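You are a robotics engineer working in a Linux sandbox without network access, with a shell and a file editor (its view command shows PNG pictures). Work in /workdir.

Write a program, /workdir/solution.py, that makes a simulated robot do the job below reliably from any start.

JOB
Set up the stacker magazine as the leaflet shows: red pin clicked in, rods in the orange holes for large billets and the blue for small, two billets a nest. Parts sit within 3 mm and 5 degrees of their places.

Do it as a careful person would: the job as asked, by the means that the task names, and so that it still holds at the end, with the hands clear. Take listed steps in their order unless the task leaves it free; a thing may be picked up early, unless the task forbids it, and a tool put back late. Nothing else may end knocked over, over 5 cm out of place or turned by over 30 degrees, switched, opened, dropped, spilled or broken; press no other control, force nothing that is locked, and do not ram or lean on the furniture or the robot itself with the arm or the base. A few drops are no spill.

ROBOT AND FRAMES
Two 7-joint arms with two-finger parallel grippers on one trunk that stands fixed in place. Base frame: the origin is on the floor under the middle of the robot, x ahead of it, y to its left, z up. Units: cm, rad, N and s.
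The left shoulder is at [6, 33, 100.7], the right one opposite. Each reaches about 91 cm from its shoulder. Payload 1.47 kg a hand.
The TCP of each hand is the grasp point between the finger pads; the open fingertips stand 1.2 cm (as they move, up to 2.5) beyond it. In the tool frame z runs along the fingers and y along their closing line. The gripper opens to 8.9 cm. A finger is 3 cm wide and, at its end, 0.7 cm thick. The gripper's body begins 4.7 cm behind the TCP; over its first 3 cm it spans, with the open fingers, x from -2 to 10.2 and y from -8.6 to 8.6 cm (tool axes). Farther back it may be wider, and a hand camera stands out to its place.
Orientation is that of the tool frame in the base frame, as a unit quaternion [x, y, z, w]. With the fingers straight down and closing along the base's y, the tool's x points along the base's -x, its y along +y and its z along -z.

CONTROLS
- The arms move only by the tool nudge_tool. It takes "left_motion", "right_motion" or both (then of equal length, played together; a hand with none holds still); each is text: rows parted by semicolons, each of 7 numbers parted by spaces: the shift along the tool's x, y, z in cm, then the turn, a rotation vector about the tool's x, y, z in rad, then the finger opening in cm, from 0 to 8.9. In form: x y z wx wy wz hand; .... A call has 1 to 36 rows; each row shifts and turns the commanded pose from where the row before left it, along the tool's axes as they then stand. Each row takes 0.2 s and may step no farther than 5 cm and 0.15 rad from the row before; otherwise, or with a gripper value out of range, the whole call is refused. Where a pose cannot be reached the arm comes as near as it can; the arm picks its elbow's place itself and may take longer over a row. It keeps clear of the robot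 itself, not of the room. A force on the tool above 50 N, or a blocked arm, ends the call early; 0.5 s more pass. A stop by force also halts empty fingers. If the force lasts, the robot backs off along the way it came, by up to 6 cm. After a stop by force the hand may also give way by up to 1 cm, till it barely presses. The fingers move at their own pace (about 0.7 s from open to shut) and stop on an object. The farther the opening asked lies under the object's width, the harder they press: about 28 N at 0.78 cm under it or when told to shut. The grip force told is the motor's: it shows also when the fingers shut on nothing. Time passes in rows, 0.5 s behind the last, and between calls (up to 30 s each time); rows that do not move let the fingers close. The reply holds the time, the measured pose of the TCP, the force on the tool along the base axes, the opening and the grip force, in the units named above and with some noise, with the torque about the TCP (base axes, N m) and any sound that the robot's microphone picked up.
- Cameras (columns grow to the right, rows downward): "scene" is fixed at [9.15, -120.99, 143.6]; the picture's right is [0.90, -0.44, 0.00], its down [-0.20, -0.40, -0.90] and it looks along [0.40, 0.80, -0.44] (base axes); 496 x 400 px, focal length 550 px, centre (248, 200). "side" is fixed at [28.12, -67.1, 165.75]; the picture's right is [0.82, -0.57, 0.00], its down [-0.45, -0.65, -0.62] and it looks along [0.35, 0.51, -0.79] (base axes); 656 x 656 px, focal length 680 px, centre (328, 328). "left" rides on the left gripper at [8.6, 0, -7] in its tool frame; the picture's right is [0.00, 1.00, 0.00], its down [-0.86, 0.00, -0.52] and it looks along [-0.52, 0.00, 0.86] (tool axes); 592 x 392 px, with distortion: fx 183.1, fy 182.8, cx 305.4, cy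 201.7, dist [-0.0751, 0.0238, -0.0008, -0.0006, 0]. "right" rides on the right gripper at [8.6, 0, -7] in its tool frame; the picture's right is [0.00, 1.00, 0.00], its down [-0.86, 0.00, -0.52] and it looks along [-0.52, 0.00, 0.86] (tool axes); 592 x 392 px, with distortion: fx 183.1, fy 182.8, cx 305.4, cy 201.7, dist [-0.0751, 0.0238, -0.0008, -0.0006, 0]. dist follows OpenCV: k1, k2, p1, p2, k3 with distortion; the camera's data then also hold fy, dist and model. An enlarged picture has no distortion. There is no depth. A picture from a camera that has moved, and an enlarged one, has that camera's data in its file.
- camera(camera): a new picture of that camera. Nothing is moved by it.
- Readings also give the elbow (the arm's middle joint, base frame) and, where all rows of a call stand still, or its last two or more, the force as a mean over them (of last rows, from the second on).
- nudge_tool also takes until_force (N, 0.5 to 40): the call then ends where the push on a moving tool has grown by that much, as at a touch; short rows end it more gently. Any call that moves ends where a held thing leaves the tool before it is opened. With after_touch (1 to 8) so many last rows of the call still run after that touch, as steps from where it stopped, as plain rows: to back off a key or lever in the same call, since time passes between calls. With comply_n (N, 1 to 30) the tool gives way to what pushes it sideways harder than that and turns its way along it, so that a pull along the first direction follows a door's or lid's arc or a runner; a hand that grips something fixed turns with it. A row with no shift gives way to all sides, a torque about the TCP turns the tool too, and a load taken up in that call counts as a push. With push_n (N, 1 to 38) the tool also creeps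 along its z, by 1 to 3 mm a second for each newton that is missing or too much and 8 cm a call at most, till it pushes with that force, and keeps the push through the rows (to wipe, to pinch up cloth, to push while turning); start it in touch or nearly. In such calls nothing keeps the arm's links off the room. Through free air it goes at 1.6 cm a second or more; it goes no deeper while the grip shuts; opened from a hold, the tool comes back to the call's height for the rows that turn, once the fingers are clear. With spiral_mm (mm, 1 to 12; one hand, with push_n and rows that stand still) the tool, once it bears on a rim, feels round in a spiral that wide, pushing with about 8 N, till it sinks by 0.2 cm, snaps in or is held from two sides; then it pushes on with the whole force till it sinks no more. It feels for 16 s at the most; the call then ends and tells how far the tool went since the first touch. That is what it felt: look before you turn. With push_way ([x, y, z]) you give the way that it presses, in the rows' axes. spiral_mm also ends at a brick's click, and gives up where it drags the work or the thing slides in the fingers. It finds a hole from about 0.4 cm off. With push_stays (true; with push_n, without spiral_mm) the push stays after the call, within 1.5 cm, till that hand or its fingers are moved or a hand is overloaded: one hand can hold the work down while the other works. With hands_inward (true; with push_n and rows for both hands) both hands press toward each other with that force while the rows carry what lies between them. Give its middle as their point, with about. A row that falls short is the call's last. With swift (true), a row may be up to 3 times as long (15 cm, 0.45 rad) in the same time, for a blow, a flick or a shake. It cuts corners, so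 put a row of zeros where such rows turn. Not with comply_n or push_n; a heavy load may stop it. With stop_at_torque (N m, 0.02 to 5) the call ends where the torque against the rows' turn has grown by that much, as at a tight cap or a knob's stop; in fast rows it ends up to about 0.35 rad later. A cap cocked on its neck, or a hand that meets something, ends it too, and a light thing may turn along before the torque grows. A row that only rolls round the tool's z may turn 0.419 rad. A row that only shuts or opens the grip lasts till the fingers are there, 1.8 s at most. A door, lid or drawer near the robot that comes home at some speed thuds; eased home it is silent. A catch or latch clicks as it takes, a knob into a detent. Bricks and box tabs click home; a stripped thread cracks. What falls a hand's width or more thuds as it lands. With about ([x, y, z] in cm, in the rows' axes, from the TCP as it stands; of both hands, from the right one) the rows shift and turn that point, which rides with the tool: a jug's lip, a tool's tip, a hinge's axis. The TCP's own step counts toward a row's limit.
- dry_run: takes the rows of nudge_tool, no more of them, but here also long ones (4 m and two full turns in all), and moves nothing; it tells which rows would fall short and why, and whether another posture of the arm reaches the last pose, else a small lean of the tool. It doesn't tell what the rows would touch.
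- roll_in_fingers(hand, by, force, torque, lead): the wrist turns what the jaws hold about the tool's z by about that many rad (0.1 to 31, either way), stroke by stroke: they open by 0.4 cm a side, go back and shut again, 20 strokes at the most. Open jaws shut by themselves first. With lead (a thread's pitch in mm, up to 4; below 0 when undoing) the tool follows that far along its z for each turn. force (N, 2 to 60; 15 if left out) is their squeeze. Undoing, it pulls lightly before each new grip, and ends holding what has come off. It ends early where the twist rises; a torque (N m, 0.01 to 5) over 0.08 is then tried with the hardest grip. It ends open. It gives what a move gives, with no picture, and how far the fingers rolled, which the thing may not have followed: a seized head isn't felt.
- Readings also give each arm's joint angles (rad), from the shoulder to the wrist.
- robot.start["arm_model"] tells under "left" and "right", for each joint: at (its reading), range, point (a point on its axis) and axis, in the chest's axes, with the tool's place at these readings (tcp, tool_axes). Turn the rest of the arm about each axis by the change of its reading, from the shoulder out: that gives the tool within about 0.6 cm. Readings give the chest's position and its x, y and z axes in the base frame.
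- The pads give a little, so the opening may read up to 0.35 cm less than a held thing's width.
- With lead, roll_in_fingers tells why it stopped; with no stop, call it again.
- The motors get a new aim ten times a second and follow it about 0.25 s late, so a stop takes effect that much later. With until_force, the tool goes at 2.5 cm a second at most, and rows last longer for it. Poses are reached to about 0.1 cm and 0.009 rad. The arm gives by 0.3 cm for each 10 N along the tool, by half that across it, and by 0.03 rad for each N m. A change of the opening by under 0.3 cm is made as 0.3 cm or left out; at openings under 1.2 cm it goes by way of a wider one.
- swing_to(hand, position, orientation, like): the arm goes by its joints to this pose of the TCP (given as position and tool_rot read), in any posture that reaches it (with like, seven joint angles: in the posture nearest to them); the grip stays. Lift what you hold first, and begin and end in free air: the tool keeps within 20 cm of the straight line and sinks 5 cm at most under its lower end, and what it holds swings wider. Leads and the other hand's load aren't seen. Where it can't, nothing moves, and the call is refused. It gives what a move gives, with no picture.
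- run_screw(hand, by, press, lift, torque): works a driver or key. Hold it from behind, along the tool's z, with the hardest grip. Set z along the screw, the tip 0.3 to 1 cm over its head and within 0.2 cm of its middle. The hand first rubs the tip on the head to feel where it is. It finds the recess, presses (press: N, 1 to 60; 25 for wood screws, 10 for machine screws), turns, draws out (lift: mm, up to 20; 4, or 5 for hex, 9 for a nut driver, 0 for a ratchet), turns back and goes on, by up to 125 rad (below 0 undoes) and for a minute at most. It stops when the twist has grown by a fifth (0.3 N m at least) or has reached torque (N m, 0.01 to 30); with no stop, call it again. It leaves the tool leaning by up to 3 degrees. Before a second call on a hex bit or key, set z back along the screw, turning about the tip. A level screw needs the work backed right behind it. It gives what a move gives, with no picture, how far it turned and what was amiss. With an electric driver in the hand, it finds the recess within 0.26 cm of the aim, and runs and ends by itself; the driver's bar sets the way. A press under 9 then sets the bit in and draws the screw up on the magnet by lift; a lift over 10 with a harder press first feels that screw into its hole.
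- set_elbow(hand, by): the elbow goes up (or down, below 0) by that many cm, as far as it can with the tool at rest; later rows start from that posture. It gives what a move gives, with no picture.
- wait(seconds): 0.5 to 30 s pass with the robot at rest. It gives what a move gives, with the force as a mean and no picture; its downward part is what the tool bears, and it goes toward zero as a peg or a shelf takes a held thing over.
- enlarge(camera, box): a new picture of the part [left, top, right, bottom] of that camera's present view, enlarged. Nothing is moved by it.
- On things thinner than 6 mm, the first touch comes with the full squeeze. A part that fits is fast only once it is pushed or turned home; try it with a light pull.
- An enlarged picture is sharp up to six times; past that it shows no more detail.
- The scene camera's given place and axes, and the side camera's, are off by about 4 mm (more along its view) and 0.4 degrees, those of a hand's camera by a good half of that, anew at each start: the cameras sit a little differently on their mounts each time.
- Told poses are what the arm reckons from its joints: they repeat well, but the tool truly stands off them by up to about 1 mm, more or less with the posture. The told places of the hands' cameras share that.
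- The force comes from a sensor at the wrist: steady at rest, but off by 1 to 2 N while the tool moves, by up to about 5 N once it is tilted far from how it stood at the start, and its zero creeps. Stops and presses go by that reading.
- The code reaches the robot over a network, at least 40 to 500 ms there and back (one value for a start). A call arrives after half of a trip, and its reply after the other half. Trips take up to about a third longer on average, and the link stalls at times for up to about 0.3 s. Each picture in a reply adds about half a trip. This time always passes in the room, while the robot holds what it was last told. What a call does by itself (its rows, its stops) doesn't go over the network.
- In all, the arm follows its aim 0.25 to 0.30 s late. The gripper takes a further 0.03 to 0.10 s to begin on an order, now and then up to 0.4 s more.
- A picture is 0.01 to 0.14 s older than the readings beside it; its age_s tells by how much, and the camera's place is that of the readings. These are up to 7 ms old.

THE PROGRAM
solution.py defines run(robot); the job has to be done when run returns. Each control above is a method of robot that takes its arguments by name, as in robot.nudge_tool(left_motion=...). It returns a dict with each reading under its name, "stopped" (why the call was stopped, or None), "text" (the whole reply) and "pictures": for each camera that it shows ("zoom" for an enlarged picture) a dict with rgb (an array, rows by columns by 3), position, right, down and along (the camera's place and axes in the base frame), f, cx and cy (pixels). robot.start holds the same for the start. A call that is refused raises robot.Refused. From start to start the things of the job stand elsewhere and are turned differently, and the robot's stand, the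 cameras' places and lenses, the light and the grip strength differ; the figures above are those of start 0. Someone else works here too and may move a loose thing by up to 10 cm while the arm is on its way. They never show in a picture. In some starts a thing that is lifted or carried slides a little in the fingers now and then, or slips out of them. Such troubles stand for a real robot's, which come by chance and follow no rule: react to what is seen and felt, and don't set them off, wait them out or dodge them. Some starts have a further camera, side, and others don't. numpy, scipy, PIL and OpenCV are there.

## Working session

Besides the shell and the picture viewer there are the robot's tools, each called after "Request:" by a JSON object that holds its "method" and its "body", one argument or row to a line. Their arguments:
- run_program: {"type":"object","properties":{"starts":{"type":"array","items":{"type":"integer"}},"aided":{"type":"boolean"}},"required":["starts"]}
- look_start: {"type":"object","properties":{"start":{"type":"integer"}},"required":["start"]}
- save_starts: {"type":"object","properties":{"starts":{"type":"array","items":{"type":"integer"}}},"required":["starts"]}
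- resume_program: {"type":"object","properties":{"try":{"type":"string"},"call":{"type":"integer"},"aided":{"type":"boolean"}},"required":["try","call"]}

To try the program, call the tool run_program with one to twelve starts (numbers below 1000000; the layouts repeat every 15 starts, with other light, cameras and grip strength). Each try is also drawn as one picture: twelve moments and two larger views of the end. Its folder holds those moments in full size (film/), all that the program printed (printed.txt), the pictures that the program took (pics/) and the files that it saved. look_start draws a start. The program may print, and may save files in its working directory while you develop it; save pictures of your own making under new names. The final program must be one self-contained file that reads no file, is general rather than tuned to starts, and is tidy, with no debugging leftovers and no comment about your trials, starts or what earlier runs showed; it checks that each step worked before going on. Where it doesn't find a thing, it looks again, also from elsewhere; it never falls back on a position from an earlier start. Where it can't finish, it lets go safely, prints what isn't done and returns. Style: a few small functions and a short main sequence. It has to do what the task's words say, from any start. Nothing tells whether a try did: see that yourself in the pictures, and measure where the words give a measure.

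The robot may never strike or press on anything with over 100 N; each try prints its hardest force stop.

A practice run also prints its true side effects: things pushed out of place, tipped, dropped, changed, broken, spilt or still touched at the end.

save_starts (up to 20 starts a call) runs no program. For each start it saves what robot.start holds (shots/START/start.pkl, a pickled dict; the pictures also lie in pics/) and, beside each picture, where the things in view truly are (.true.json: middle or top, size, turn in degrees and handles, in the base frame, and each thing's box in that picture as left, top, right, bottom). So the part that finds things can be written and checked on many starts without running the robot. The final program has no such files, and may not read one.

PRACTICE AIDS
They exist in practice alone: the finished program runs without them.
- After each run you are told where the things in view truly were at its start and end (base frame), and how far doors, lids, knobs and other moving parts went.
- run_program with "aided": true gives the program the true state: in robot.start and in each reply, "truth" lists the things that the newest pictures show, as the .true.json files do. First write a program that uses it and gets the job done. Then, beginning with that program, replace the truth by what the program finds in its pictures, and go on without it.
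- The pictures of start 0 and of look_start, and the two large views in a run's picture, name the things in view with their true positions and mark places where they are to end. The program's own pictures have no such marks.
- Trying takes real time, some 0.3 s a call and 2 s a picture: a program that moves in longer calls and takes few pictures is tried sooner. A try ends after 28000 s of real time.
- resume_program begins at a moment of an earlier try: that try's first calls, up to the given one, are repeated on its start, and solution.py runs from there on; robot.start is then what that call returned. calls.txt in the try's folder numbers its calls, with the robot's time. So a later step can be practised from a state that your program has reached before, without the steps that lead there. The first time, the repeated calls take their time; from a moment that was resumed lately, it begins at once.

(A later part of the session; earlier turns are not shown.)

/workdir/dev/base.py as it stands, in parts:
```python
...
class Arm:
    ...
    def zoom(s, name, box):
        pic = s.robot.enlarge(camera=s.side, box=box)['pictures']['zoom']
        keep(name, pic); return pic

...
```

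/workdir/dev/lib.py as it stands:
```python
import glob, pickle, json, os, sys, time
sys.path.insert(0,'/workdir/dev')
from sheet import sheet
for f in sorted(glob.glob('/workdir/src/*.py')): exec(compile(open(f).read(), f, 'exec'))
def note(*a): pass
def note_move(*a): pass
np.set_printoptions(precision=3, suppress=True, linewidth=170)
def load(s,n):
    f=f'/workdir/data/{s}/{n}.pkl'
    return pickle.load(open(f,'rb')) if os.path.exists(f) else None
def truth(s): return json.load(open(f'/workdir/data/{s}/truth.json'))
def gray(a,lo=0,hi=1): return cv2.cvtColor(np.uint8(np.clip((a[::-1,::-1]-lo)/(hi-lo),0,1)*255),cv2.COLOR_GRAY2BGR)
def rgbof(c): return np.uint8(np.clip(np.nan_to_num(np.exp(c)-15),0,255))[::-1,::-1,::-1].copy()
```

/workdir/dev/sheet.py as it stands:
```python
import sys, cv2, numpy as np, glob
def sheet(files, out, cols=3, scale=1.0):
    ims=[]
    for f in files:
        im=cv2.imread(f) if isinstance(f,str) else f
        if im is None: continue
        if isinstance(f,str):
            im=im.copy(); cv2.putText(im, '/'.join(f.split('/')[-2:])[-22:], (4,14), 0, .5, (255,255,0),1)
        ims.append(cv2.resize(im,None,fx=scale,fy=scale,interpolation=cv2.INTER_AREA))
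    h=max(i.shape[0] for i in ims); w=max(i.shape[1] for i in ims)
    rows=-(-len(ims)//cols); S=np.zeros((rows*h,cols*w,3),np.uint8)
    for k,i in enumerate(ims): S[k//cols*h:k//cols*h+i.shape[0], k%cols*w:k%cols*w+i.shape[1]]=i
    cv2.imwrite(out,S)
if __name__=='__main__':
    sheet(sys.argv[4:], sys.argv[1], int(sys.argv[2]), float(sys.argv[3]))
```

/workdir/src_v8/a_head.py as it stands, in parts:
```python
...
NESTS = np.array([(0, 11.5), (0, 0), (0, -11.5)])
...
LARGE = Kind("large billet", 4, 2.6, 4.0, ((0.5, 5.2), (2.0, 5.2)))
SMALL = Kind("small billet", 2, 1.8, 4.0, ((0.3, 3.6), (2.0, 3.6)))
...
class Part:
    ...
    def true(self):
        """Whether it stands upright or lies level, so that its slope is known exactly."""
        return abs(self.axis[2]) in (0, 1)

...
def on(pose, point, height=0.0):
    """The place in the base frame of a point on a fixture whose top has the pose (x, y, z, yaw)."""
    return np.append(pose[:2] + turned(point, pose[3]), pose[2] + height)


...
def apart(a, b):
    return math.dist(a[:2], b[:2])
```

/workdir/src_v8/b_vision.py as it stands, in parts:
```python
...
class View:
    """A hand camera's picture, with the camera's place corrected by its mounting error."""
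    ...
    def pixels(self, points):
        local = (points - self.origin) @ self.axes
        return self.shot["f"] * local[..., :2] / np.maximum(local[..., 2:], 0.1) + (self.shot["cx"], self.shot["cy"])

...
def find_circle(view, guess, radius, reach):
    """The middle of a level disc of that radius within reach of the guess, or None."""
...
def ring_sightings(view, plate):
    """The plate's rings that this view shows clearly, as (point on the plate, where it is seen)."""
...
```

View /workdir/tmp/a.png

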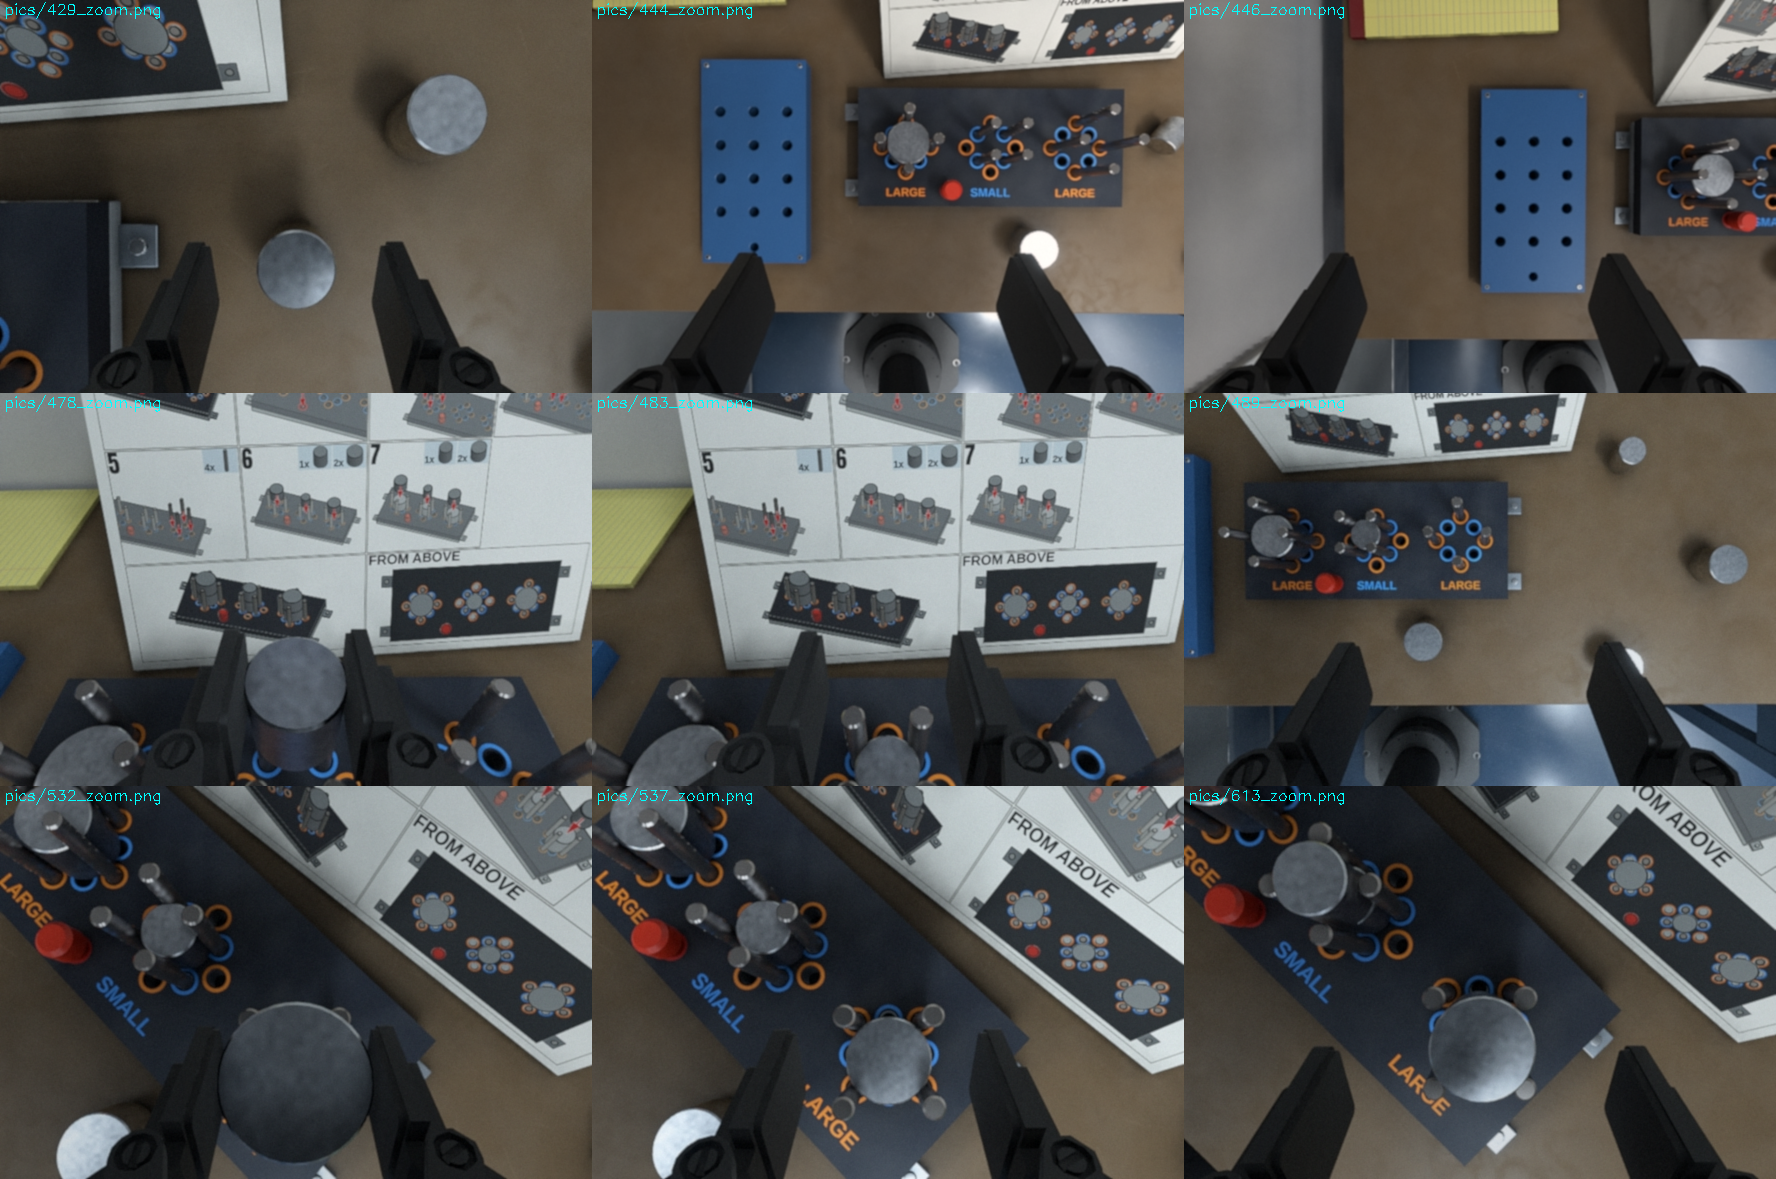

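Request:
{"method": "run_program", "body": {
  "starts": [221,223,224,226,302,303,304,305,307,309,310,314],
  "aided": false
}}

```text
start 221: the program ran to its end; ended at 809 s after 495 calls; force stops 0; side effects: none; picture: runs/032_start221/film.png
truly, at the start (base frame, cm): guide rod middle [63.1, 28.6, 78.9], turned -90.0 degrees; guide rod middle [63.1, 24.0, 78.9], turned -90.0 degrees; guide rod middle [63.1, 19.4, 78.9], turned -90.0 degrees; guide rod middle [67.7, 28.6, 78.9], turned -90.0 degrees; guide rod middle [67.7, 24.0, 78.9], turned -90.0 degrees; guide rod middle [67.7, 19.4, 78.9], turned -90.0 degrees; guide rod middle [72.3, 28.6, 78.9], turned -90.0 degrees; guide rod middle [72.3, 24.0, 78.9], turned -90.0 degrees; guide rod middle [72.3, 19.4, 78.9], turned -90.0 degrees; guide rod middle [76.9, 28.6, 78.9], turned -90.0 degrees; guide rod middle [76.9, 24.0, 78.9], turned -90.0 degrees; guide rod middle [76.9, 19.4, 78.9], turned -90.0 degrees; large billet middle [72.1, -35.2, 76.0], turned 87.0 degrees; small billet middle [58.6, -44.5, 76.0], turned 9.0 degrees; large billet middle [61.2, -52.8, 76.0], turned 70.0 degrees; large billet middle [84.6, -54.4, 76.0], turned -79.0 degrees
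truly, at the end (base frame, cm): guide rod middle [70.2, -10.3, 79.7], turned -90.0 degrees; guide rod middle [75.3, -20.0, 79.7], turned -112.0 degrees; guide rod middle [72.0, -23.3, 79.7], turned -112.0 degrees; guide rod middle [73.8, -6.7, 79.7], turned -114.0 degrees; guide rod middle [72.0, -16.7, 79.7], turned -90.0 degrees; guide rod middle [68.7, -20.0, 79.7], turned -113.0 degrees; guide rod middle [72.0, -0.4, 79.7], turned -112.0 degrees; guide rod middle [73.8, -10.3, 79.7], turned -90.0 degrees; guide rod middle [70.2, -6.8, 79.7], turned -75.0 degrees; guide rod middle [75.3, 3.0, 79.7], turned -105.0 degrees; guide rod middle [72.0, 6.3, 79.7], turned -101.0 degrees; guide rod middle [68.7, 3.0, 79.7], turned -101.0 degrees; large billet middle [71.9, 2.8, 79.2], turned 126.0 degrees; small billet middle [72.0, -8.6, 83.2], turned 24.0 degrees; large billet middle [71.9, -20.2, 79.2], turned 148.0 degrees; large billet middle [71.9, -20.0, 83.2], turned -18.0 degrees
Looking again: the fingers missed a pin

start 223: the program ran to its end; ended at 876 s after 511 calls; force stops 0; side effects: none; picture: runs/032_start223/film.png
truly, at the start (base frame, cm): guide rod middle [63.1, 23.6, 78.9], turned -90.0 degrees; guide rod middle [63.1, 19.0, 78.9], turned -90.0 degrees; guide rod middle [63.1, 14.4, 78.9], turned -90.0 degrees; guide rod middle [67.7, 23.6, 78.9], turned -90.0 degrees; guide rod middle [67.7, 19.0, 78.9], turned -90.0 degrees; guide rod middle [67.7, 14.4, 78.9], turned -90.0 degrees; guide rod middle [72.3, 23.6, 78.9], turned -90.0 degrees; guide rod middle [72.3, 19.0, 78.9], turned -90.0 degrees; guide rod middle [72.3, 14.4, 78.9], turned -90.0 degrees; guide rod middle [76.9, 23.6, 78.9], turned -90.0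 degrees; guide rod middle [76.9, 19.0, 78.9], turned -90.0 degrees; guide rod middle [76.9, 14.4, 78.9], turned -90.0 degrees; large billet middle [84.3, -42.8, 76.0], turned -78.0 degrees; small billet middle [56.2, -21.8, 76.0], turned 51.0 degrees; large billet middle [56.2, -40.1, 76.0], turned 173.0 degrees; large billet middle [71.7, -42.8, 76.0], turned 121.0 degrees
truly, at the end (base frame, cm): guide rod middle [72.0, -21.7, 79.7], turned -120.0 degrees; guide rod middle [72.0, -28.4, 79.7], turned -112.0 degrees; guide rod middle [75.3, -25.1, 79.7], turned -135.0 degrees; guide rod middle [70.2, -11.8, 79.7], turned -97.0 degrees; guide rod middle [68.7, -25.1, 79.7], turned -120.0 degrees; guide rod middle [73.8, -15.3, 79.7], turned -30.0 degrees; guide rod middle [72.0, -5.4, 79.7], turned -112.0 degrees; guide rod middle [73.8, -11.8, 79.7], turned -113.0 degrees; guide rod middle [70.2, -15.3, 79.7], turned -81.0 degrees; guide rod middle [75.3, -2.0, 79.7], turned -112.0 degrees; guide rod middle [72.0, 1.3, 79.7], turned -105.0 degrees; guide rod middle [68.7, -2.0, 79.7], turned -106.0 degrees; large billet middle [72.0, -2.0, 79.2], turned -27.0 degrees; small billet middle [71.9, -13.4, 83.2], turned 34.0 degrees; large billet middle [72.0, -25.0, 79.2], turned -135.0 degrees; large billet middle [72.0, -2.0, 83.2], turned 170.0 degrees

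start 224: the program ran to its end; ended at 868 s after 478 calls; force stops 0; side effects: none; picture: runs/032_start224/film.png
truly, at the start (base frame, cm): guide rod middle [63.1, 33.6, 78.9], turned -90.0 degrees; guide rod middle [63.1, 29.0, 78.9], turned -90.0 degrees; guide rod middle [63.1, 24.4, 78.9], turned -90.0 degrees; guide rod middle [67.7, 33.6, 78.9], turned -90.0 degrees; guide rod middle [67.7, 29.0, 78.9], turned -90.0 degrees; guide rod middle [67.7, 24.4, 78.9], turned -90.0 degrees; guide rod middle [72.3, 33.6, 78.9], turned -90.0 degrees; guide rod middle [72.3, 29.0, 78.9], turned -90.0 degrees; guide rod middle [72.3, 24.4, 78.9], turned -90.0 degrees; guide rod middle [76.9, 33.6, 78.9], turned -90.0 degrees; guide rod middle [76.9, 29.0, 78.9], turned -90.0 degrees; guide rod middle [76.9, 24.4, 78.9], turned -90.0 degrees; large billet middle [61.4, -28.6, 76.0], turned 88.0 degrees; small billet middle [53.0, -35.5, 76.0], turned 5.0 degrees; large billet middle [67.5, -38.2, 76.0], turned -89.0 degrees; large billet middle [71.3, -47.5, 76.0], turned 111.0 degrees
truly, at the end (base frame, cm): guide rod middle [75.3, -15.0, 79.7], turned -120.0 degrees; guide rod middle [72.0, -11.7, 79.7], turned -109.0 degrees; guide rod middle [72.0, -18.3, 79.7], turned -121.0 degrees; guide rod middle [73.8, -5.3, 79.7], turned -83.0 degrees; guide rod middle [70.2, -5.3, 79.7], turned -76.0 degrees; guide rod middle [68.7, -15.0, 79.7], turned -120.0 degrees; guide rod middle [72.0, 11.3, 79.7], turned -90.0 degrees; guide rod middle [73.8, -1.8, 79.7], turned -105.0 degrees; guide rod middle [70.2, -1.8, 79.7], turned -79.0 degrees; guide rod middle [75.3, 7.9, 79.7], turned -97.0 degrees; guide rod middle [72.0, 4.7, 79.7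], turned -98.0 degrees; guide rod middle [68.7, 8.0, 79.7], turned -101.0 degrees; large billet middle [72.0, -15.1, 83.2], turned 125.0 degrees; small billet middle [72.0, -3.5, 83.2], turned 10.0 degrees; large billet middle [71.9, 8.0, 83.2], turned -35.0 degrees; large billet middle [71.9, 8.2, 79.2], turned 168.0 degrees

start 226: the program ran to its end; ended at 989 s after 546 calls; force stops 0; side effects: none; picture: runs/032_start226/film.png
truly, at the start (base frame, cm): guide rod middle [63.1, 28.6, 78.9], turned -90.0 degrees; guide rod middle [63.1, 24.0, 78.9], turned -90.0 degrees; guide rod middle [63.1, 19.4, 78.9], turned -90.0 degrees; guide rod middle [67.7, 28.6, 78.9], turned -90.0 degrees; guide rod middle [67.7, 24.0, 78.9], turned -90.0 degrees; guide rod middle [67.7, 19.4, 78.9], turned -90.0 degrees; guide rod middle [72.3, 28.6, 78.9], turned -90.0 degrees; guide rod middle [72.3, 24.0, 78.9], turned -90.0 degrees; guide rod middle [72.3, 19.4, 78.9], turned -90.0 degrees; guide rod middle [76.9, 28.6, 78.9], turned -90.0 degrees; guide rod middle [76.9, 24.0, 78.9], turned -90.0 degrees; guide rod middle [76.9, 19.4, 78.9], turned -90.0 degrees; large billet middle [83.4, -45.8, 76.0], turned 48.0 degrees; small billet middle [72.1, -52.2, 76.0], turned 49.0 degrees; large billet middle [55.2, -19.1, 76.0], turned -25.0 degrees; large billet middle [69.0, -42.0, 76.0], turned -150.0 degrees
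truly, at the end (base frame, cm): guide rod middle [73.8, -10.3, 79.7], turned -90.0 degrees; guide rod middle [72.0, -16.7, 79.7], turned -120.0 degrees; guide rod middle [75.3, -20.0, 79.7], turned -120.0 degrees; guide rod middle [70.2, -6.7, 79.7], turned -82.0 degrees; guide rod middle [72.0, -23.4, 79.7], turned -112.0 degrees; guide rod middle [68.7, -20.0, 79.7], turned -114.0 degrees; guide rod middle [72.0, -0.3, 79.7], turned -112.0 degrees; guide rod middle [73.8, -6.7, 79.7], turned -113.0 degrees; guide rod middle [70.2, -10.3, 79.7], turned -79.0 degrees; guide rod middle [75.3, 3.0, 79.7], turned -104.0 degrees; guide rod middle [72.0, 6.3, 79.7], turned -104.0 degrees; guide rod middle [68.5, 3.0, 79.7], turned -105.0 degrees; large billet middle [72.0, -20.1, 83.2], turned 101.0 degrees; small billet middle [71.8, -8.5, 79.2], turned 56.0 degrees; large billet middle [72.2, -20.2, 79.2], turned 11.0 degrees; large billet middle [71.8, 3.2, 79.2], turned -100.0 degrees
Looking again: a small billet was lost in lifting
Looking again: a large billet was lost in lifting
Looking again: a small billet was lost in lifting

start 302: the program ran to its end; ended at 833 s after 482 calls; force stops 0; side effects: none; picture: runs/032_start302/film.png
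truly, at the start (base frame, cm): guide rod middle [63.1, 33.6, 78.9], turned -90.0 degrees; guide rod middle [63.1, 29.0, 78.9], turned -90.0 degrees; guide rod middle [63.1, 24.4, 78.9], turned -90.0 degrees; guide rod middle [67.7, 33.6, 78.9], turned -90.0 degrees; guide rod middle [67.7, 29.0, 78.9], turned -90.0 degrees; guide rod middle [67.7, 24.4, 78.9], turned -90.0 degrees; guide rod middle [72.3, 33.6, 78.9], turned -90.0 degrees; guide rod middle [72.3, 29.0, 78.9], turned -90.0 degrees; guide rod middle [72.3, 24.4, 78.9], turned -90.0 degrees; guide rod middle [76.9, 33.6, 78.9], turned -90.0 degrees; guide rod middle [76.9, 29.0, 78.9], turned -90.0 degrees; guide rod middle [76.9, 24.4, 78.9], turned -90.0 degrees; large billet middle [55.2, -16.5, 76.0], turned 19.0 degrees; small billet middle [81.3, -24.1, 76.0], turned -168.0 degrees; large billet middle [83.8, -10.9, 76.0], turned 143.0 degrees; large billet middle [69.1, -46.4, 76.0], turned -138.0 degrees
truly, at the end (base frame, cm): guide rod middle [70.2, -5.3, 79.7], turned -82.0 degrees; guide rod middle [75.3, -15.0, 79.7], turned -124.0 degrees; guide rod middle [72.0, -18.3, 79.7], turned -120.0 degrees; guide rod middle [73.8, -5.3, 79.7], turned -89.0 degrees; guide rod middle [72.0, -11.7, 79.7], turned -120.0 degrees; guide rod middle [68.7, -15.0, 79.7], turned -119.0 degrees; guide rod middle [72.0, 11.3, 79.7], turned -99.0 degrees; guide rod middle [73.8, -1.7, 79.7], turned -112.0 degrees; guide rod middle [70.2, -1.7, 79.7], turned -82.0 degrees; guide rod middle [75.3, 7.9, 79.7], turned -105.0 degrees; guide rod middle [72.0, 4.5, 79.7], turned -103.0 degrees; guide rod middle [68.7, 8.0, 79.7], turned -105.0 degrees; large billet middle [72.1, -14.9, 79.2], turned 10.0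 degrees; small billet middle [72.1, -3.5, 83.2], turned -153.0 degrees; large billet middle [72.0, -15.0, 83.2], turned -179.0 degrees; large billet middle [71.9, 7.7, 79.2], turned -80.0 degrees

start 303: the program ran to its end; ended at 713 s after 460 calls; force stops 0; side effects: none; picture: runs/032_start303/film.png
truly, at the start (base frame, cm): guide rod middle [63.1, 28.6, 78.9], turned -90.0 degrees; guide rod middle [63.1, 24.0, 78.9], turned -90.0 degrees; guide rod middle [63.1, 19.4, 78.9], turned -90.0 degrees; guide rod middle [67.7, 28.6, 78.9], turned -90.0 degrees; guide rod middle [67.7, 24.0, 78.9], turned -90.0 degrees; guide rod middle [67.7, 19.4, 78.9], turned -90.0 degrees; guide rod middle [72.3, 28.6, 78.9], turned -90.0 degrees; guide rod middle [72.3, 24.0, 78.9], turned -90.0 degrees; guide rod middle [72.3, 19.4, 78.9], turned -90.0 degrees; guide rod middle [76.9, 28.6, 78.9], turned -90.0 degrees; guide rod middle [76.9, 24.0, 78.9], turned -90.0 degrees; guide rod middle [76.9, 19.4, 78.9], turned -90.0 degrees; large billet middle [54.8, -42.2, 76.0], turned -126.0 degrees; small billet middle [83.9, -43.2, 76.0], turned -121.0 degrees; large billet middle [55.9, -25.5, 76.0], turned 178.0 degrees; large billet middle [68.6, -56.2, 76.0], turned 156.0 degrees
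truly, at the end (base frame, cm): guide rod middle [73.8, -10.3, 79.7], turned -90.0 degrees; guide rod middle [75.3, -20.1, 79.7], turned -112.0 degrees; guide rod middle [72.0, -23.4, 79.7], turned -122.0 degrees; guide rod middle [70.2, -6.8, 79.7], turned -82.0 degrees; guide rod middle [72.0, -16.7, 79.7], turned -90.0 degrees; guide rod middle [68.7, -20.0, 79.7], turned -112.0 degrees; guide rod middle [72.0, -0.3, 79.7], turned -112.0 degrees; guide rod middle [73.8, -6.8, 79.7], turned -113.0 degrees; guide rod middle [70.2, -10.3, 79.7], turned -82.0 degrees; guide rod middle [75.3, 3.0, 79.7], turned -105.0 degrees; guide rod middle [72.0, 6.3, 79.7], turned -105.0 degrees; guide rod middle [68.7, 2.9, 79.7], turned -105.0 degrees; large billet middle [71.9, -20.2, 83.2], turned -75.0 degrees; small billet middle [72.0, -8.5, 83.2], turned -112.0 degrees; large billet middle [71.9, -20.2, 79.2], turned -148.0 degrees; large billet middle [72.0, 3.1, 83.2], turned -136.0 degrees

start 304: the program ran to its end; ended at 934 s after 523 calls; force stops 0; side effects: none; picture: runs/032_start304/film.png
truly, at the start (base frame, cm): guide rod middle [63.1, 28.6, 78.9], turned -90.0 degrees; guide rod middle [63.1, 24.0, 78.9], turned -90.0 degrees; guide rod middle [63.1, 19.4, 78.9], turned -90.0 degrees; guide rod middle [67.7, 28.6, 78.9], turned -90.0 degrees; guide rod middle [67.7, 24.0, 78.9], turned -90.0 degrees; guide rod middle [67.7, 19.4, 78.9], turned -90.0 degrees; guide rod middle [72.3, 28.6, 78.9], turned -90.0 degrees; guide rod middle [72.3, 24.0, 78.9], turned -90.0 degrees; guide rod middle [72.3, 19.4, 78.9], turned -90.0 degrees; guide rod middle [76.9, 28.6, 78.9], turned -90.0 degrees; guide rod middle [76.9,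 24.0, 78.9], turned -90.0 degrees; guide rod middle [76.9, 19.4, 78.9], turned -90.0 degrees; large billet middle [66.4, -34.3, 76.0], turned 16.0 degrees; small billet middle [78.3, -42.3, 76.0], turned -99.0 degrees; large billet middle [55.7, -25.0, 76.0], turned -178.0 degrees; large billet middle [60.0, -42.1, 76.0], turned 174.0 degrees
truly, at the end (base frame, cm): guide rod middle [70.2, -10.3, 79.7], turned -88.0 degrees; guide rod middle [75.3, -20.1, 79.7], turned -112.0 degrees; guide rod middle [72.0, -23.4, 79.7], turned -113.0 degrees; guide rod middle [73.8, -6.8, 79.7], turned -113.0 degrees; guide rod middle [72.0, -16.7, 79.7], turned -90.0 degrees; guide rod middle [68.7, -20.1, 79.7], turned -129.0 degrees; guide rod middle [72.0, -0.4, 79.7], turned -111.0 degrees; guide rod middle [73.8, -10.3, 79.7], turned -90.0 degrees; guide rod middle [70.2, -6.7, 79.7], turned -75.0 degrees; guide rod middle [75.3, 2.9, 79.7], turned -105.0 degrees; guide rod middle [72.0, 6.3, 79.7], turned -103.0 degrees; guide rod middle [68.7, 2.9, 79.7], turned -105.0 degrees; large billet middle [71.9, 2.9, 79.2], turned 58.0 degrees; small billet middle [71.9, -8.6, 79.2], turned -94.0 degrees; large billet middle [72.0, -20.1, 79.2], turned -144.0 degrees; large billet middle [72.0, 3.0, 83.2], turned -134.0 degrees
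Looking again: a rod was lost in lifting
Looking again: the fingers missed a large billet

start 305: the program ran to its end; ended at 728 s after 461 calls; force stops 0; side effects: none; picture: runs/032_start305/film.png
truly, at the start (base frame, cm): guide rod middle [63.1, 33.6, 78.9], turned -90.0 degrees; guide rod middle [63.1, 29.0, 78.9], turned -90.0 degrees; guide rod middle [63.1, 24.4, 78.9], turned -90.0 degrees; guide rod middle [67.7, 33.6, 78.9], turned -90.0 degrees; guide rod middle [67.7, 29.0, 78.9], turned -90.0 degrees; guide rod middle [67.7, 24.4, 78.9], turned -90.0 degrees; guide rod middle [72.3, 33.6, 78.9], turned -90.0 degrees; guide rod middle [72.3, 29.0, 78.9], turned -90.0 degrees; guide rod middle [72.3, 24.4, 78.9], turned -90.0 degrees; guide rod middle [76.9, 33.6, 78.9], turned -90.0 degrees; guide rod middle [76.9, 29.0, 78.9], turned -90.0 degrees; guide rod middle [76.9, 24.4, 78.9], turned -90.0 degrees; large billet middle [69.2, -43.9, 76.0], turned -52.0 degrees; small billet middle [58.2, -37.0, 76.0], turned -14.0 degrees; large billet middle [58.7, -18.6, 76.0], turned -57.0 degrees; large billet middle [84.1, -29.2, 76.0], turned -123.0 degrees
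truly, at the end (base frame, cm): guide rod middle [70.2, -1.7, 79.7], turned -82.0 degrees; guide rod middle [75.3, -15.0, 79.7], turned -121.0 degrees; guide rod middle [72.0, -18.3, 79.7], turned -120.0 degrees; guide rod middle [73.8, -1.8, 79.7], turned -112.0 degrees; guide rod middle [72.0, -11.7, 79.7], turned -120.0 degrees; guide rod middle [68.7, -15.0, 79.7], turned -120.0 degrees; guide rod middle [72.0, 4.7, 79.7], turned -104.0 degrees; guide rod middle [73.8, -5.3, 79.7], turned -83.0 degrees; guide rod middle [70.2, -5.3, 79.7], turned -82.0 degrees; guide rod middle [75.3, 8.0, 79.7], turned -104.0 degrees; guide rod middle [72.0, 11.3, 79.7], turned -82.0 degrees; guide rod middle [68.7, 7.9, 79.7], turned -101.0 degrees; large billet middle [72.0, -15.1, 79.2], turned 2.0 degrees; small billet middle [72.0, -3.6, 83.2], turned -12.0 degrees; large billet middle [71.8, 8.2, 79.2], turned -33.0 degrees; large billet middle [71.9, 8.0, 83.2], turned -78.0 degrees

start 307: the program ran to its end; ended at 843 s after 468 calls; force stops 0; side effects: none; picture: runs/032_start307/film.png
truly, at the start (base frame, cm): guide rod middle [63.1, 48.6, 78.9], turned -90.0 degrees; guide rod middle [63.1, 44.0, 78.9], turned -90.0 degrees; guide rod middle [63.1, 39.4, 78.9], turned -90.0 degrees; guide rod middle [67.7, 48.6, 78.9], turned -90.0 degrees; guide rod middle [67.7, 44.0, 78.9], turned -90.0 degrees; guide rod middle [67.7, 39.4, 78.9], turned -90.0 degrees; guide rod middle [72.3, 48.6, 78.9], turned -90.0 degrees; guide rod middle [72.3, 44.0, 78.9], turned -90.0 degrees; guide rod middle [72.3, 39.4, 78.9], turned -90.0 degrees; guide rod middle [76.9, 48.6, 78.9], turned -90.0 degrees; guide rod middle [76.9, 44.0, 78.9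], turned -90.0 degrees; guide rod middle [76.9, 39.4, 78.9], turned -90.0 degrees; large billet middle [79.2, -39.2, 76.0], turned 87.0 degrees; small billet middle [63.2, -22.8, 76.0], turned 29.0 degrees; large billet middle [68.0, -13.9, 76.0], turned -47.0 degrees; large billet middle [54.9, 12.4, 76.0], turned -15.0 degrees
truly, at the end (base frame, cm): guide rod middle [70.2, 13.3, 79.7], turned -83.0 degrees; guide rod middle [72.0, 3.3, 79.7], turned -106.0 degrees; guide rod middle [68.7, 0.0, 79.7], turned -127.0 degrees; guide rod middle [73.8, 13.3, 79.7], turned -97.0 degrees; guide rod middle [75.3, 0.0, 79.7], turned -104.0 degrees; guide rod middle [72.0, -3.3, 79.7], turned -126.0 degrees; guide rod middle [72.0, 26.3, 79.7], turned -90.0 degrees; guide rod middle [73.8, 9.7, 79.7], turned -82.0 degrees; guide rod middle [70.2, 9.7, 79.7], turned -98.0 degrees; guide rod middle [75.3, 23.0, 79.7], turned -90.0 degrees; guide rod middle [72.0, 19.6, 79.7], turned -98.0 degrees; guide rod middle [68.6, 23.0, 79.7], turned -104.0 degrees; large billet middle [72.1, -0.2, 79.2], turned 144.0 degrees; small billet middle [72.0, 11.5, 79.2], turned 83.0 degrees; large billet middle [71.9, 23.0, 83.2], turned -56.0 degrees; large billet middle [71.8, 22.8, 79.2], turned -36.0 degrees

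start 309: the program ran to its end; ended at 751 s after 492 calls; force stops 0; side effects: none; picture: runs/032_start309/film.png
truly, at the start (base frame, cm): guide rod middle [63.1, 28.6, 78.9], turned -90.0 degrees; guide rod middle [63.1, 24.0, 78.9], turned -90.0 degrees; guide rod middle [63.1, 19.4, 78.9], turned -90.0 degrees; guide rod middle [67.7, 28.6, 78.9], turned -90.0 degrees; guide rod middle [67.7, 24.0, 78.9], turned -90.0 degrees; guide rod middle [67.7, 19.4, 78.9], turned -90.0 degrees; guide rod middle [72.3, 28.6, 78.9], turned -90.0 degrees; guide rod middle [72.3, 24.0, 78.9], turned -90.0 degrees; guide rod middle [72.3, 19.4, 78.9], turned -90.0 degrees; guide rod middle [76.9, 28.6, 78.9], turned -90.0 degrees; guide rod middle [76.9, 24.0, 78.9], turned -90.0 degrees; guide rod middle [76.9, 19.4, 78.9], turned -90.0 degrees; large billet middle [75.9, -41.3, 76.0], turned 119.0 degrees; small billet middle [77.7, -59.9, 76.0], turned 115.0 degrees; large billet middle [55.6, -35.3, 76.0], turned 175.0 degrees; large billet middle [85.3, -40.3, 76.0], turned 75.0 degrees
truly, at the end (base frame, cm): guide rod middle [75.3, -20.1, 79.7], turned -112.0 degrees; guide rod middle [72.0, -16.7, 79.7], turned -124.0 degrees; guide rod middle [72.0, -23.4, 79.7], turned -113.0 degrees; guide rod middle [73.8, -10.3, 79.7], turned -90.0 degrees; guide rod middle [70.2, -10.3, 79.7], turned -90.0 degrees; guide rod middle [68.7, -20.0, 79.7], turned -113.0 degrees; guide rod middle [72.0, -0.4, 79.7], turned -112.0 degrees; guide rod middle [73.8, -6.7, 79.7], turned -112.0 degrees; guide rod middle [70.2, -6.8, 79.7], turned -75.0 degrees; guide rod middle [75.3, 3.0, 79.7], turned -104.0 degrees; guide rod middle [72.0, 6.3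, 79.7], turned -102.0 degrees; guide rod middle [68.7, 3.0, 79.7], turned -102.0 degrees; large billet middle [71.8, 3.1, 79.2], turned 168.0 degrees; small billet middle [72.0, -8.6, 83.2], turned 138.0 degrees; large billet middle [72.0, 3.0, 83.2], turned -142.0 degrees; large billet middle [71.8, -19.9, 79.2], turned 123.0 degrees

start 310: the program ran to its end; ended at 853 s after 499 calls; force stops 0; side effects: none; picture: runs/032_start310/film.png
truly, at the start (base frame, cm): guide rod middle [63.1, 28.6, 78.9], turned -90.0 degrees; guide rod middle [63.1, 24.0, 78.9], turned -90.0 degrees; guide rod middle [63.1, 19.4, 78.9], turned -90.0 degrees; guide rod middle [67.7, 28.6, 78.9], turned -90.0 degrees; guide rod middle [67.7, 24.0, 78.9], turned -90.0 degrees; guide rod middle [67.7, 19.4, 78.9], turned -90.0 degrees; guide rod middle [72.3, 28.6, 78.9], turned -90.0 degrees; guide rod middle [72.3, 24.0, 78.9], turned -90.0 degrees; guide rod middle [72.3, 19.4, 78.9], turned -90.0 degrees; guide rod middle [76.9, 28.6, 78.9], turned -90.0 degrees; guide rod middle [76.9, 24.0, 78.9], turned -90.0 degrees; guide rod middle [76.9, 19.4, 78.9], turned -90.0 degrees; large billet middle [56.6, -20.0, 76.0], turned -178.0 degrees; small billet middle [76.1, -52.7, 76.0], turned 62.0 degrees; large billet middle [83.9, -41.2, 76.0], turned 2.0 degrees; large billet middle [61.9, -56.4, 76.0], turned 105.0 degrees
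truly, at the end (base frame, cm): guide rod middle [73.8, -10.3, 79.7], turned -90.0 degrees; guide rod middle [75.3, -20.0, 79.7], turned -121.0 degrees; guide rod middle [72.0, -23.3, 79.7], turned -113.0 degrees; guide rod middle [73.8, -6.7, 79.7], turned -112.0 degrees; guide rod middle [72.0, -16.7, 79.7], turned -90.0 degrees; guide rod middle [68.7, -20.0, 79.7], turned -114.0 degrees; guide rod middle [72.0, 6.3, 79.7], turned -105.0 degrees; guide rod middle [70.2, -6.7, 79.7], turned -82.0 degrees; guide rod middle [70.2, -10.3, 79.7], turned -90.0 degrees; guide rod middle [75.3, 2.9, 79.7], turned -105.0 degrees; guide rod middle [72.0, -0.3, 79.7], turned -112.0 degrees; guide rod middle [68.7, 3.0, 79.7], turned -105.0 degrees; large billet middle [72.0, 2.9, 83.2], turned -147.0 degrees; small billet middle [71.9, -8.5, 79.2], turned 83.0 degrees; large billet middle [72.0, -20.1, 83.2], turned 56.0 degrees; large billet middle [71.9, -20.1, 79.2], turned 169.0 degrees

start 314: the program ran to its end; ended at 1056 s after 632 calls; force stops 0; side effects: none; picture: runs/032_start314/film.png
truly, at the start (base frame, cm): guide rod middle [63.1, 33.6, 78.9], turned -90.0 degrees; guide rod middle [63.1, 29.0, 78.9], turned -90.0 degrees; guide rod middle [63.1, 24.4, 78.9], turned -90.0 degrees; guide rod middle [67.7, 33.6, 78.9], turned -90.0 degrees; guide rod middle [67.7, 29.0, 78.9], turned -90.0 degrees; guide rod middle [67.7, 24.4, 78.9], turned -90.0 degrees; guide rod middle [72.3, 33.6, 78.9], turned -90.0 degrees; guide rod middle [72.3, 29.0, 78.9], turned -90.0 degrees; guide rod middle [72.3, 24.4, 78.9], turned -90.0 degrees; guide rod middle [76.9, 33.6, 78.9], turned -90.0 degrees; guide rod middle [76.9, 29.0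, 78.9], turned -90.0 degrees; guide rod middle [76.9, 24.4, 78.9], turned -90.0 degrees; large billet middle [61.4, -28.6, 76.0], turned 88.0 degrees; small billet middle [53.0, -35.5, 76.0], turned 5.0 degrees; large billet middle [67.5, -38.2, 76.0], turned -89.0 degrees; large billet middle [71.3, -47.5, 76.0], turned 111.0 degrees
truly, at the end (base frame, cm): guide rod middle [70.2, -5.3, 79.7], turned -82.0 degrees; guide rod middle [75.3, -15.0, 79.7], turned -122.0 degrees; guide rod middle [72.0, -18.3, 79.7], turned -119.0 degrees; guide rod middle [73.8, -5.3, 79.7], turned -91.0 degrees; guide rod middle [72.0, -11.7, 79.7], turned -88.0 degrees; guide rod middle [68.7, -15.0, 79.7], turned 40.0 degrees; guide rod middle [72.0, 4.7, 79.7], turned -105.0 degrees; guide rod middle [73.8, -1.8, 79.7], turned -113.0 degrees; guide rod middle [70.2, -1.8, 79.7], turned -82.0 degrees; guide rod middle [75.3, 8.0, 79.7], turned -40.0 degrees; guide rod middle [72.0, 11.3, 79.7], turned -99.0 degrees; guide rod middle [68.7, 8.0, 79.7], turned -104.0 degrees; large billet middle [72.0, 8.0, 83.2], turned 124.0 degrees; small billet middle [72.0, -3.5, 83.2], turned 8.0 degrees; large billet middle [71.9, -15.0, 83.2], turned -36.0 degrees; large billet middle [72.1, 8.1, 79.2], turned 172.0 degrees
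Looking again: a rod was lost in lifting
Looking again: a rod was lost in lifting
Looking again: a rod was lost in lifting
Looking again: a rod was lost in lifting
```

```bash
cd /workdir; python - <<'E'
import json,glob
t=json.load(open('data/21/truth.json'))
print(type(t), (t if isinstance(t,list) else list(t.items()))[:1])
f=sorted(glob.glob('shots/0/pics/*.true.json'))[0]
d=json.load(open(f)); print(f, json.dumps(d)[:1500])
E
sed -n 1,70p dev/devtail.py | cut -c1-220 | grep -n -A8 "def truth_off"; ls dev | tr '\n' ' '
```

```text
<class 'list'> [{'name': 'guide rod', 'centre': [63.1, 33.6, 78.9], 'size': [1.2, 1.2, 9.0], 'yaw': -90.0, 'tilt': 0, 'foot_top_z': [74.4, 83.4]}]
shots/0/pics/000_left.true.json {"time_s": 0.0, "things": [{"name": "guide rod", "centre": [63.1, 28.6, 78.9], "size": [1.2, 1.2, 9.0], "yaw": -90.0, "tilt": 0, "foot_top_z": [74.4, 83.4], "box": [328, 226, 336, 249]}, {"name": "guide rod", "centre": [63.1, 24.0, 78.9], "size": [1.2, 1.2, 9.0], "yaw": -90.0, "tilt": 0, "foot_top_z": [74.4, 83.4], "box": [311, 226, 317, 249]}, {"name": "guide rod", "centre": [63.1, 19.4, 78.9], "size": [1.2, 1.2, 9.0], "yaw": -90.0, "tilt": 0, "foot_top_z": [74.4, 83.4], "box": [292, 226, 297, 249]}, {"name": "guide rod", "centre": [67.7, 28.6, 78.9], "size": [1.2, 1.2, 9.0], "yaw": -90.0, "tilt": 0, "foot_top_z": [74.4, 83.4], "box": [327, 239, 335, 262]}, {"name": "guide rod", "centre": [67.7, 24.0, 78.9], "size": [1.2, 1.2, 9.0], "yaw": -90.0, "tilt": 0, "foot_top_z": [74.4, 83.4], "box": [310, 240, 316, 262]}, {"name": "guide rod", "centre": [67.7, 19.4, 78.9], "size": [1.2, 1.2, 9.0], "yaw": -90.0, "tilt": 0, "foot_top_z": [74.4, 83.4], "box": [292, 241, 299, 262]}, {"name": "guide rod", "centre": [72.3, 28.6, 78.9], "size": [1.2, 1.2, 9.0], "yaw": -90.0, "tilt":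 0, "foot_top_z": [74.4, 83.4], "box": [326, 251, 333, 274]}, {"name": "guide rod", "centre": [72.3, 24.0, 78.9], "size": [1.2, 1.2, 9.0], "yaw": -90.0, "tilt": 0, "foot_top_z": [74.4, 83.4], "box": [310, 252, 316, 274]}, {"name": "guide rod", "centre": [72.3, 19.4, 78.9], "size": [1.2, 1.2, 9.0], "yaw": -90.0, "tilt": 0, "foot_top_z": [74.4, 83.4], "box": [293, 252, 299, 274]}, {"name": "guide rod", "centre": [
36:def truth_off(part):
37-    for t in _S.get('last') or []:
38-        if math.dist(t['centre'], part.middle) < 1.5: return 'truth', t['centre']
39-    return ''
40-_survey = survey
41-def survey(arms, bench):
42-    views = _survey(arms, bench)
43-    T = {tuple(np.round(t['centre'])): t for v in views for t in _TR.get(id(v.shot), [])}
44-    odd = [(t['name'][:5], t['centre'], 'b%.0f' % (t['yaw'] + 90), t['tilt']) for t in T.values() if 3 < t.get('tilt', 0) < 177]
aimerr.py base.py billerr.py build.py cases.py devtail.py dr.sh droop.py drops.py e.py ed.py ends.py ev.sh geom.py lg.sh lib.py m1.py m2.py m3.py m4.py mkresume.py mode_drop.py mode_pin.py moves.py pins.py pk.py sheet.py slips.py stats.py sum.sh sv.py t1.py t10.py t11.py t12.py t13.py t14.py t15.py t16.py t17.py t18.py t19.py t2.py t20.py t21.py t22.py t23.py t24.py t25.py t26.py t27.py t28.py t29.py t3.py t30.py t31.py t32.py t33.py t34.py t35.py t36.py t37.py t4.py t5.py t50.py t51.py t52.py t6.py t7.py t8.py t9.py 
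```

```bash
cd /workdir && cat > dev/t53.py <<'E'
from lib import *
from PIL import Image
def shot(f):
    d={k:np.array(v) if isinstance(v,list) else v for k,v in json.load(open(f)).items()}
    d['rgb']=np.array(Image.open(f[:-4]+'png').convert('RGB')); return d
W=pickle.load(open('tmp/worlds.pkl','rb'))
def pnp(s,plate):
    m=np.zeros(6)
    for _ in range(2):
        v=View(s,m); f=ring_sightings(v,plate)
        if len(f)<5: return None,0
        px=v.pixels(np.array([a for _,a in f])); P=np.array([on(plate,p) for p,_ in f])
        m=least_squares(lambda p: np.r_[(View(s,p).pixels(P)-px).ravel(),p[:3]/0.5,p[3:]/0.008],m,loss='soft_l1',f_scale=.5).x
    return View(s,m),len(f)
for run in sys.argv[1:]:
    lay=15+int(run.split('start')[1])%15
    plate=np.array([72,round(W[lay]['plate'][1]*2)/2,77.2,0.])
    fs=sorted(glob.glob(f'runs/{run}/pics/*zoom.json'))[55:]
    line=run+' %.1f'%plate[1]
    for nest,kind in zip(NESTS,(LARGE,SMALL,LARGE)):
        res={}
        for f in fs:
            j=json.load(open(f))
            if j['f']<300 or apart(j['position'],on(plate,nest))>7: continue
            s=shot(f); v0=View(s,np.zeros(6))
            for layer in (1,2):
                g=on(plate,nest,4*layer); c=find_circle(v0,g,kind.radius,0.8)
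                if c is not None and (layer==2 or 1 not in res): res[layer]=(s,g)
        for layer in (1,2):
            if layer in res:
                s,g=res[layer]; v,n=pnp(s,plate); c=v and find_circle(v,g,kind.radius,0.6)
                line+=' | L%d %s'%(layer,'--' if c is None else '%+.2f %+.2f (%.2f)'%(*(c-g)[:2],apart(c,g)))
            else: line+=' | L%d --'%layer
    print(line,flush=True)
E
R=($(ls runs | grep -E "^0(32)")); time (python dev/t53.py ${R[@]:0:6} > tmp/o1.txt 2>&1 & python dev/t53.py ${R[@]:6} > tmp/o2.txt 2>&1; wait); cat tmp/o1.txt tmp/o2.txt
```

```text
032_start221 -8.5 | L1 -- | L2 -- | L1 +0.11 +0.17 (0.20) | L2 -- | L1 -- | L2 --
032_start223 -13.5 | L1 -- | L2 -- | L1 +0.03 +0.04 (0.05) | L2 -- | L1 -- | L2 --
032_start224 -3.5 | L1 -- | L2 -- | L1 +0.05 -0.15 (0.16) | L2 -- | L1 -- | L2 --
032_start226 -8.5 | L1 -- | L2 -- | L1 -0.19 +0.05 (0.19) | L2 -- | L1 -- | L2 --
032_start302 -3.5 | L1 -- | L2 -- | L1 +0.07 +0.04 (0.08) | L2 -- | L1 -- | L2 --
032_start303 -8.5 | L1 -- | L2 -- | L1 +0.04 +0.09 (0.09) | L2 -- | L1 -- | L2 --
032_start304 -8.5 | L1 -- | L2 -- | L1 -0.03 -0.07 (0.08) | L2 -- | L1 -- | L2 --
032_start305 -3.5 | L1 -- | L2 -- | L1 +0.04 +0.18 (0.18) | L2 -- | L1 -- | L2 --
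032_start307 11.5 | L1 -0.20 -0.19 (0.27) | L2 -- | L1 +0.06 +0.01 (0.06) | L2 -- | L1 -- | L2 --
032_start309 -8.5 | L1 -- | L2 -- | L1 +0.08 -0.20 (0.21) | L2 -- | L1 -- | L2 --
032_start310 -8.5 | L1 -- | L2 -- | L1 -0.04 -0.04 (0.05) | L2 -- | L1 -- | L2 --
032_start314 -3.5 | L1 -- | L2 -- | L1 +0.17 -0.04 (0.18) | L2 -- | L1 -- | L2 --
real	0m16.310s
user	0m28.939s
sys	0m2.172s
```

```bash
cd /workdir && python - <<'E'
import json,glob
fs=sorted(glob.glob('runs/032_start302/pics/*zoom.json'))
print(len(fs))
for f in fs[-32:]:
    j=json.load(open(f)); print(f[-13:-10],j['position'],j['f'],j['along'])
E
```

```text
99
360 [71.28, -17.11, 100.95] 339.2 [-0.0178, 0.0174, -0.9997]
369 [70.5, -46.69, 101.99] 339.2 [0.1484, -0.0418, -0.988]
371 [70.39, -46.8, 93.29] 339.2 [0.1494, -0.0379, -0.988]
378 [73.06, 8.89, 101.95] 339.2 [0.106, 0.1092, -0.9883]
384 [72.97, 8.93, 102.0] 339.2 [0.1033, 0.1106, -0.9884]
388 [56.47, -29.36, 101.43] 339.2 [-0.0182, -0.0035, -0.9998]
390 [56.55, -29.24, 93.1] 339.2 [-0.0247, 0.0023, -0.9997]
400 [75.4, -3.5, 101.43] 339.2 [-0.0206, 0.0002, -0.9998]
406 [75.45, -3.58, 101.43] 339.2 [-0.0167, 0.0059, -0.9998]
414 [56.11, -17.4, 101.96] 339.2 [0.1066, -0.1065, -0.9886]
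416 [56.21, -17.38, 93.32] 339.2 [0.1065, -0.1064, -0.9886]
422 [72.96, -15.89, 102.04] 339.2 [0.1055, -0.1104, -0.9883]
428 [72.89, -15.98, 102.01] 339.2 [0.1178, -0.1082, -0.9871]
436 [65.34, -29.81, 101.41] 339.2 [-0.0208, 0.0012, -0.9998]
438 [65.49, -29.86, 92.94] 339.2 [-0.0207, 0.001, -0.9998]
446 [74.39, 10.26, 101.5] 339.2 [-0.0143, -0.0133, -0.9998]
451 [74.37, 10.35, 101.42] 339.2 [-0.014, -0.0132, -0.9998]
454 [84.41, -24.94, 101.49] 339.2 [-0.0172, 0.0049, -0.9998]
456 [85.54, -25.26, 92.71] 339.2 [-0.1005, 0.0329, -0.9944]
462 [76.37, -3.55, 101.08] 339.2 [-0.1067, 0.0011, -0.9943]
467 [76.36, -3.51, 101.1] 339.2 [-0.1065, 0.0018, -0.9943]
471 [87.06, -10.57, 101.45] 339.2 [-0.0206, 0.0002, -0.9998]
473 [87.25, -10.55, 92.94] 339.2 [-0.02, 0.0, -0.9998]
479 [74.27, -12.68, 101.48] 339.2 [-0.0121, -0.0121, -0.9998]
484 [74.33, -12.58, 101.45] 339.2 [-0.0172, -0.0197, -0.9996]
488 [74.45, 10.36, 101.45] 339.2 [-0.0128, -0.0158, -0.9998]
496 [74.39, 10.28, 101.44] 339.2 [-0.0138, -0.01, -0.9998]
502 [71.33, -3.59, 102.17] 339.2 [0.3232, 0.0043, -0.9464]
509 [71.26, -3.54, 102.16] 339.2 [0.3202, -0.0053, -0.9473]
516 [71.28, -3.51, 102.21] 339.2 [0.325, 0.0017, -0.9457]
523 [74.33, -12.61, 101.48] 339.2 [-0.0123, -0.0125, -0.9998]
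531 [74.41, -12.67, 101.47] 339.2 [-0.0127, -0.0123, -0.9998]
```

```bash
cd /workdir && cp solution.py tmp/solution_v8_final.py && sed -n 1,35p dev/devtail.py | cut -c1-170 | grep -n -v "^$" | sed -n 1,18p; tail -n 2 runs/032_start226/calls.txt runs/032_start302/calls.txt runs/032_start307/calls.txt runs/032_start305/calls.txt; sed -n 1,12p dev/mode_pin.py | cut -c1-160
```

```text
3:import pickle as _pickle, time as _time, json as _json
4:np.set_printoptions(precision=2, suppress=True, linewidth=200)
5:_S = dict(n=0, calls=0, t0=_time.time(), truth={})
6:def note(*a): print(*[round(float(x), 2) if isinstance(x, (float, np.floating)) else x for x in a], file=open('log.txt', 'a'))
7:def note_move(arm, options):
8:    r = arm.reply
9:    extra = [l.replace('; the commanded pose', '|').split('|')[0] for l in r['text'].split('\n') if not l.startswith(('left_', 'right_', 'chest', 't:', 'stops so far'))]
10:    import re
11:    extra = [e for e in (re.sub(r'(left|right) joints allow a turn.*?\]', '', l) for l in extra) if e.strip()]
12:    held = []
13:    for t in r.get('truth') or []:
14:        c = np.array(t['centre'])
15:        if np.linalg.norm(c - arm.tcp) < 7 and arm.width > arm.opening + 0.3 and abs((arm.axes.T @ (c - arm.tcp))[1]) < 0.8 and apart(c, arm.tcp) < 2.5 + 3 * (t.get('tilt
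16:            held += ['HELD', arm.axes.T @ (c - arm.tcp), 'tilt', t.get('tilt')]
17:    note('      #%d t%.0f %s' % (_S['calls'], r['t'], arm.side[0]), arm.tcp, 'y%.0f t%.0f w%.2f/%.1f' % (math.atan2(arm.axes[0, 1], -arm.axes[1, 1]) / DEG, math.atan2(arm
18:def note_shot(arm, shot):
19:    _pickle.dump(dict(shot, t=arm.reply['t'], mount=arm.mount, tcp=arm.tcp, tool=arm.axes, side=arm.side, width=arm.width, truth=_S.get('last')), open('s%03d.pkl' % _S['c
20:    note('      #%d shot' % _S['calls'], arm.side)
==> runs/032_start226/calls.txt <==
544 987.0 s nudge_tool
545 989.3 s swing_to

==> runs/032_start302/calls.txt <==
481 830.5 s nudge_tool
482 832.8 s swing_to

==> runs/032_start307/calls.txt <==
467 841.3 s swing_to
468 843.3 s swing_to

==> runs/032_start305/calls.txt <==
460 726.1 s nudge_tool
461 728.2 s swing_to

goals = lambda b, k, g=goals: list(g(b, k))[:1]
```

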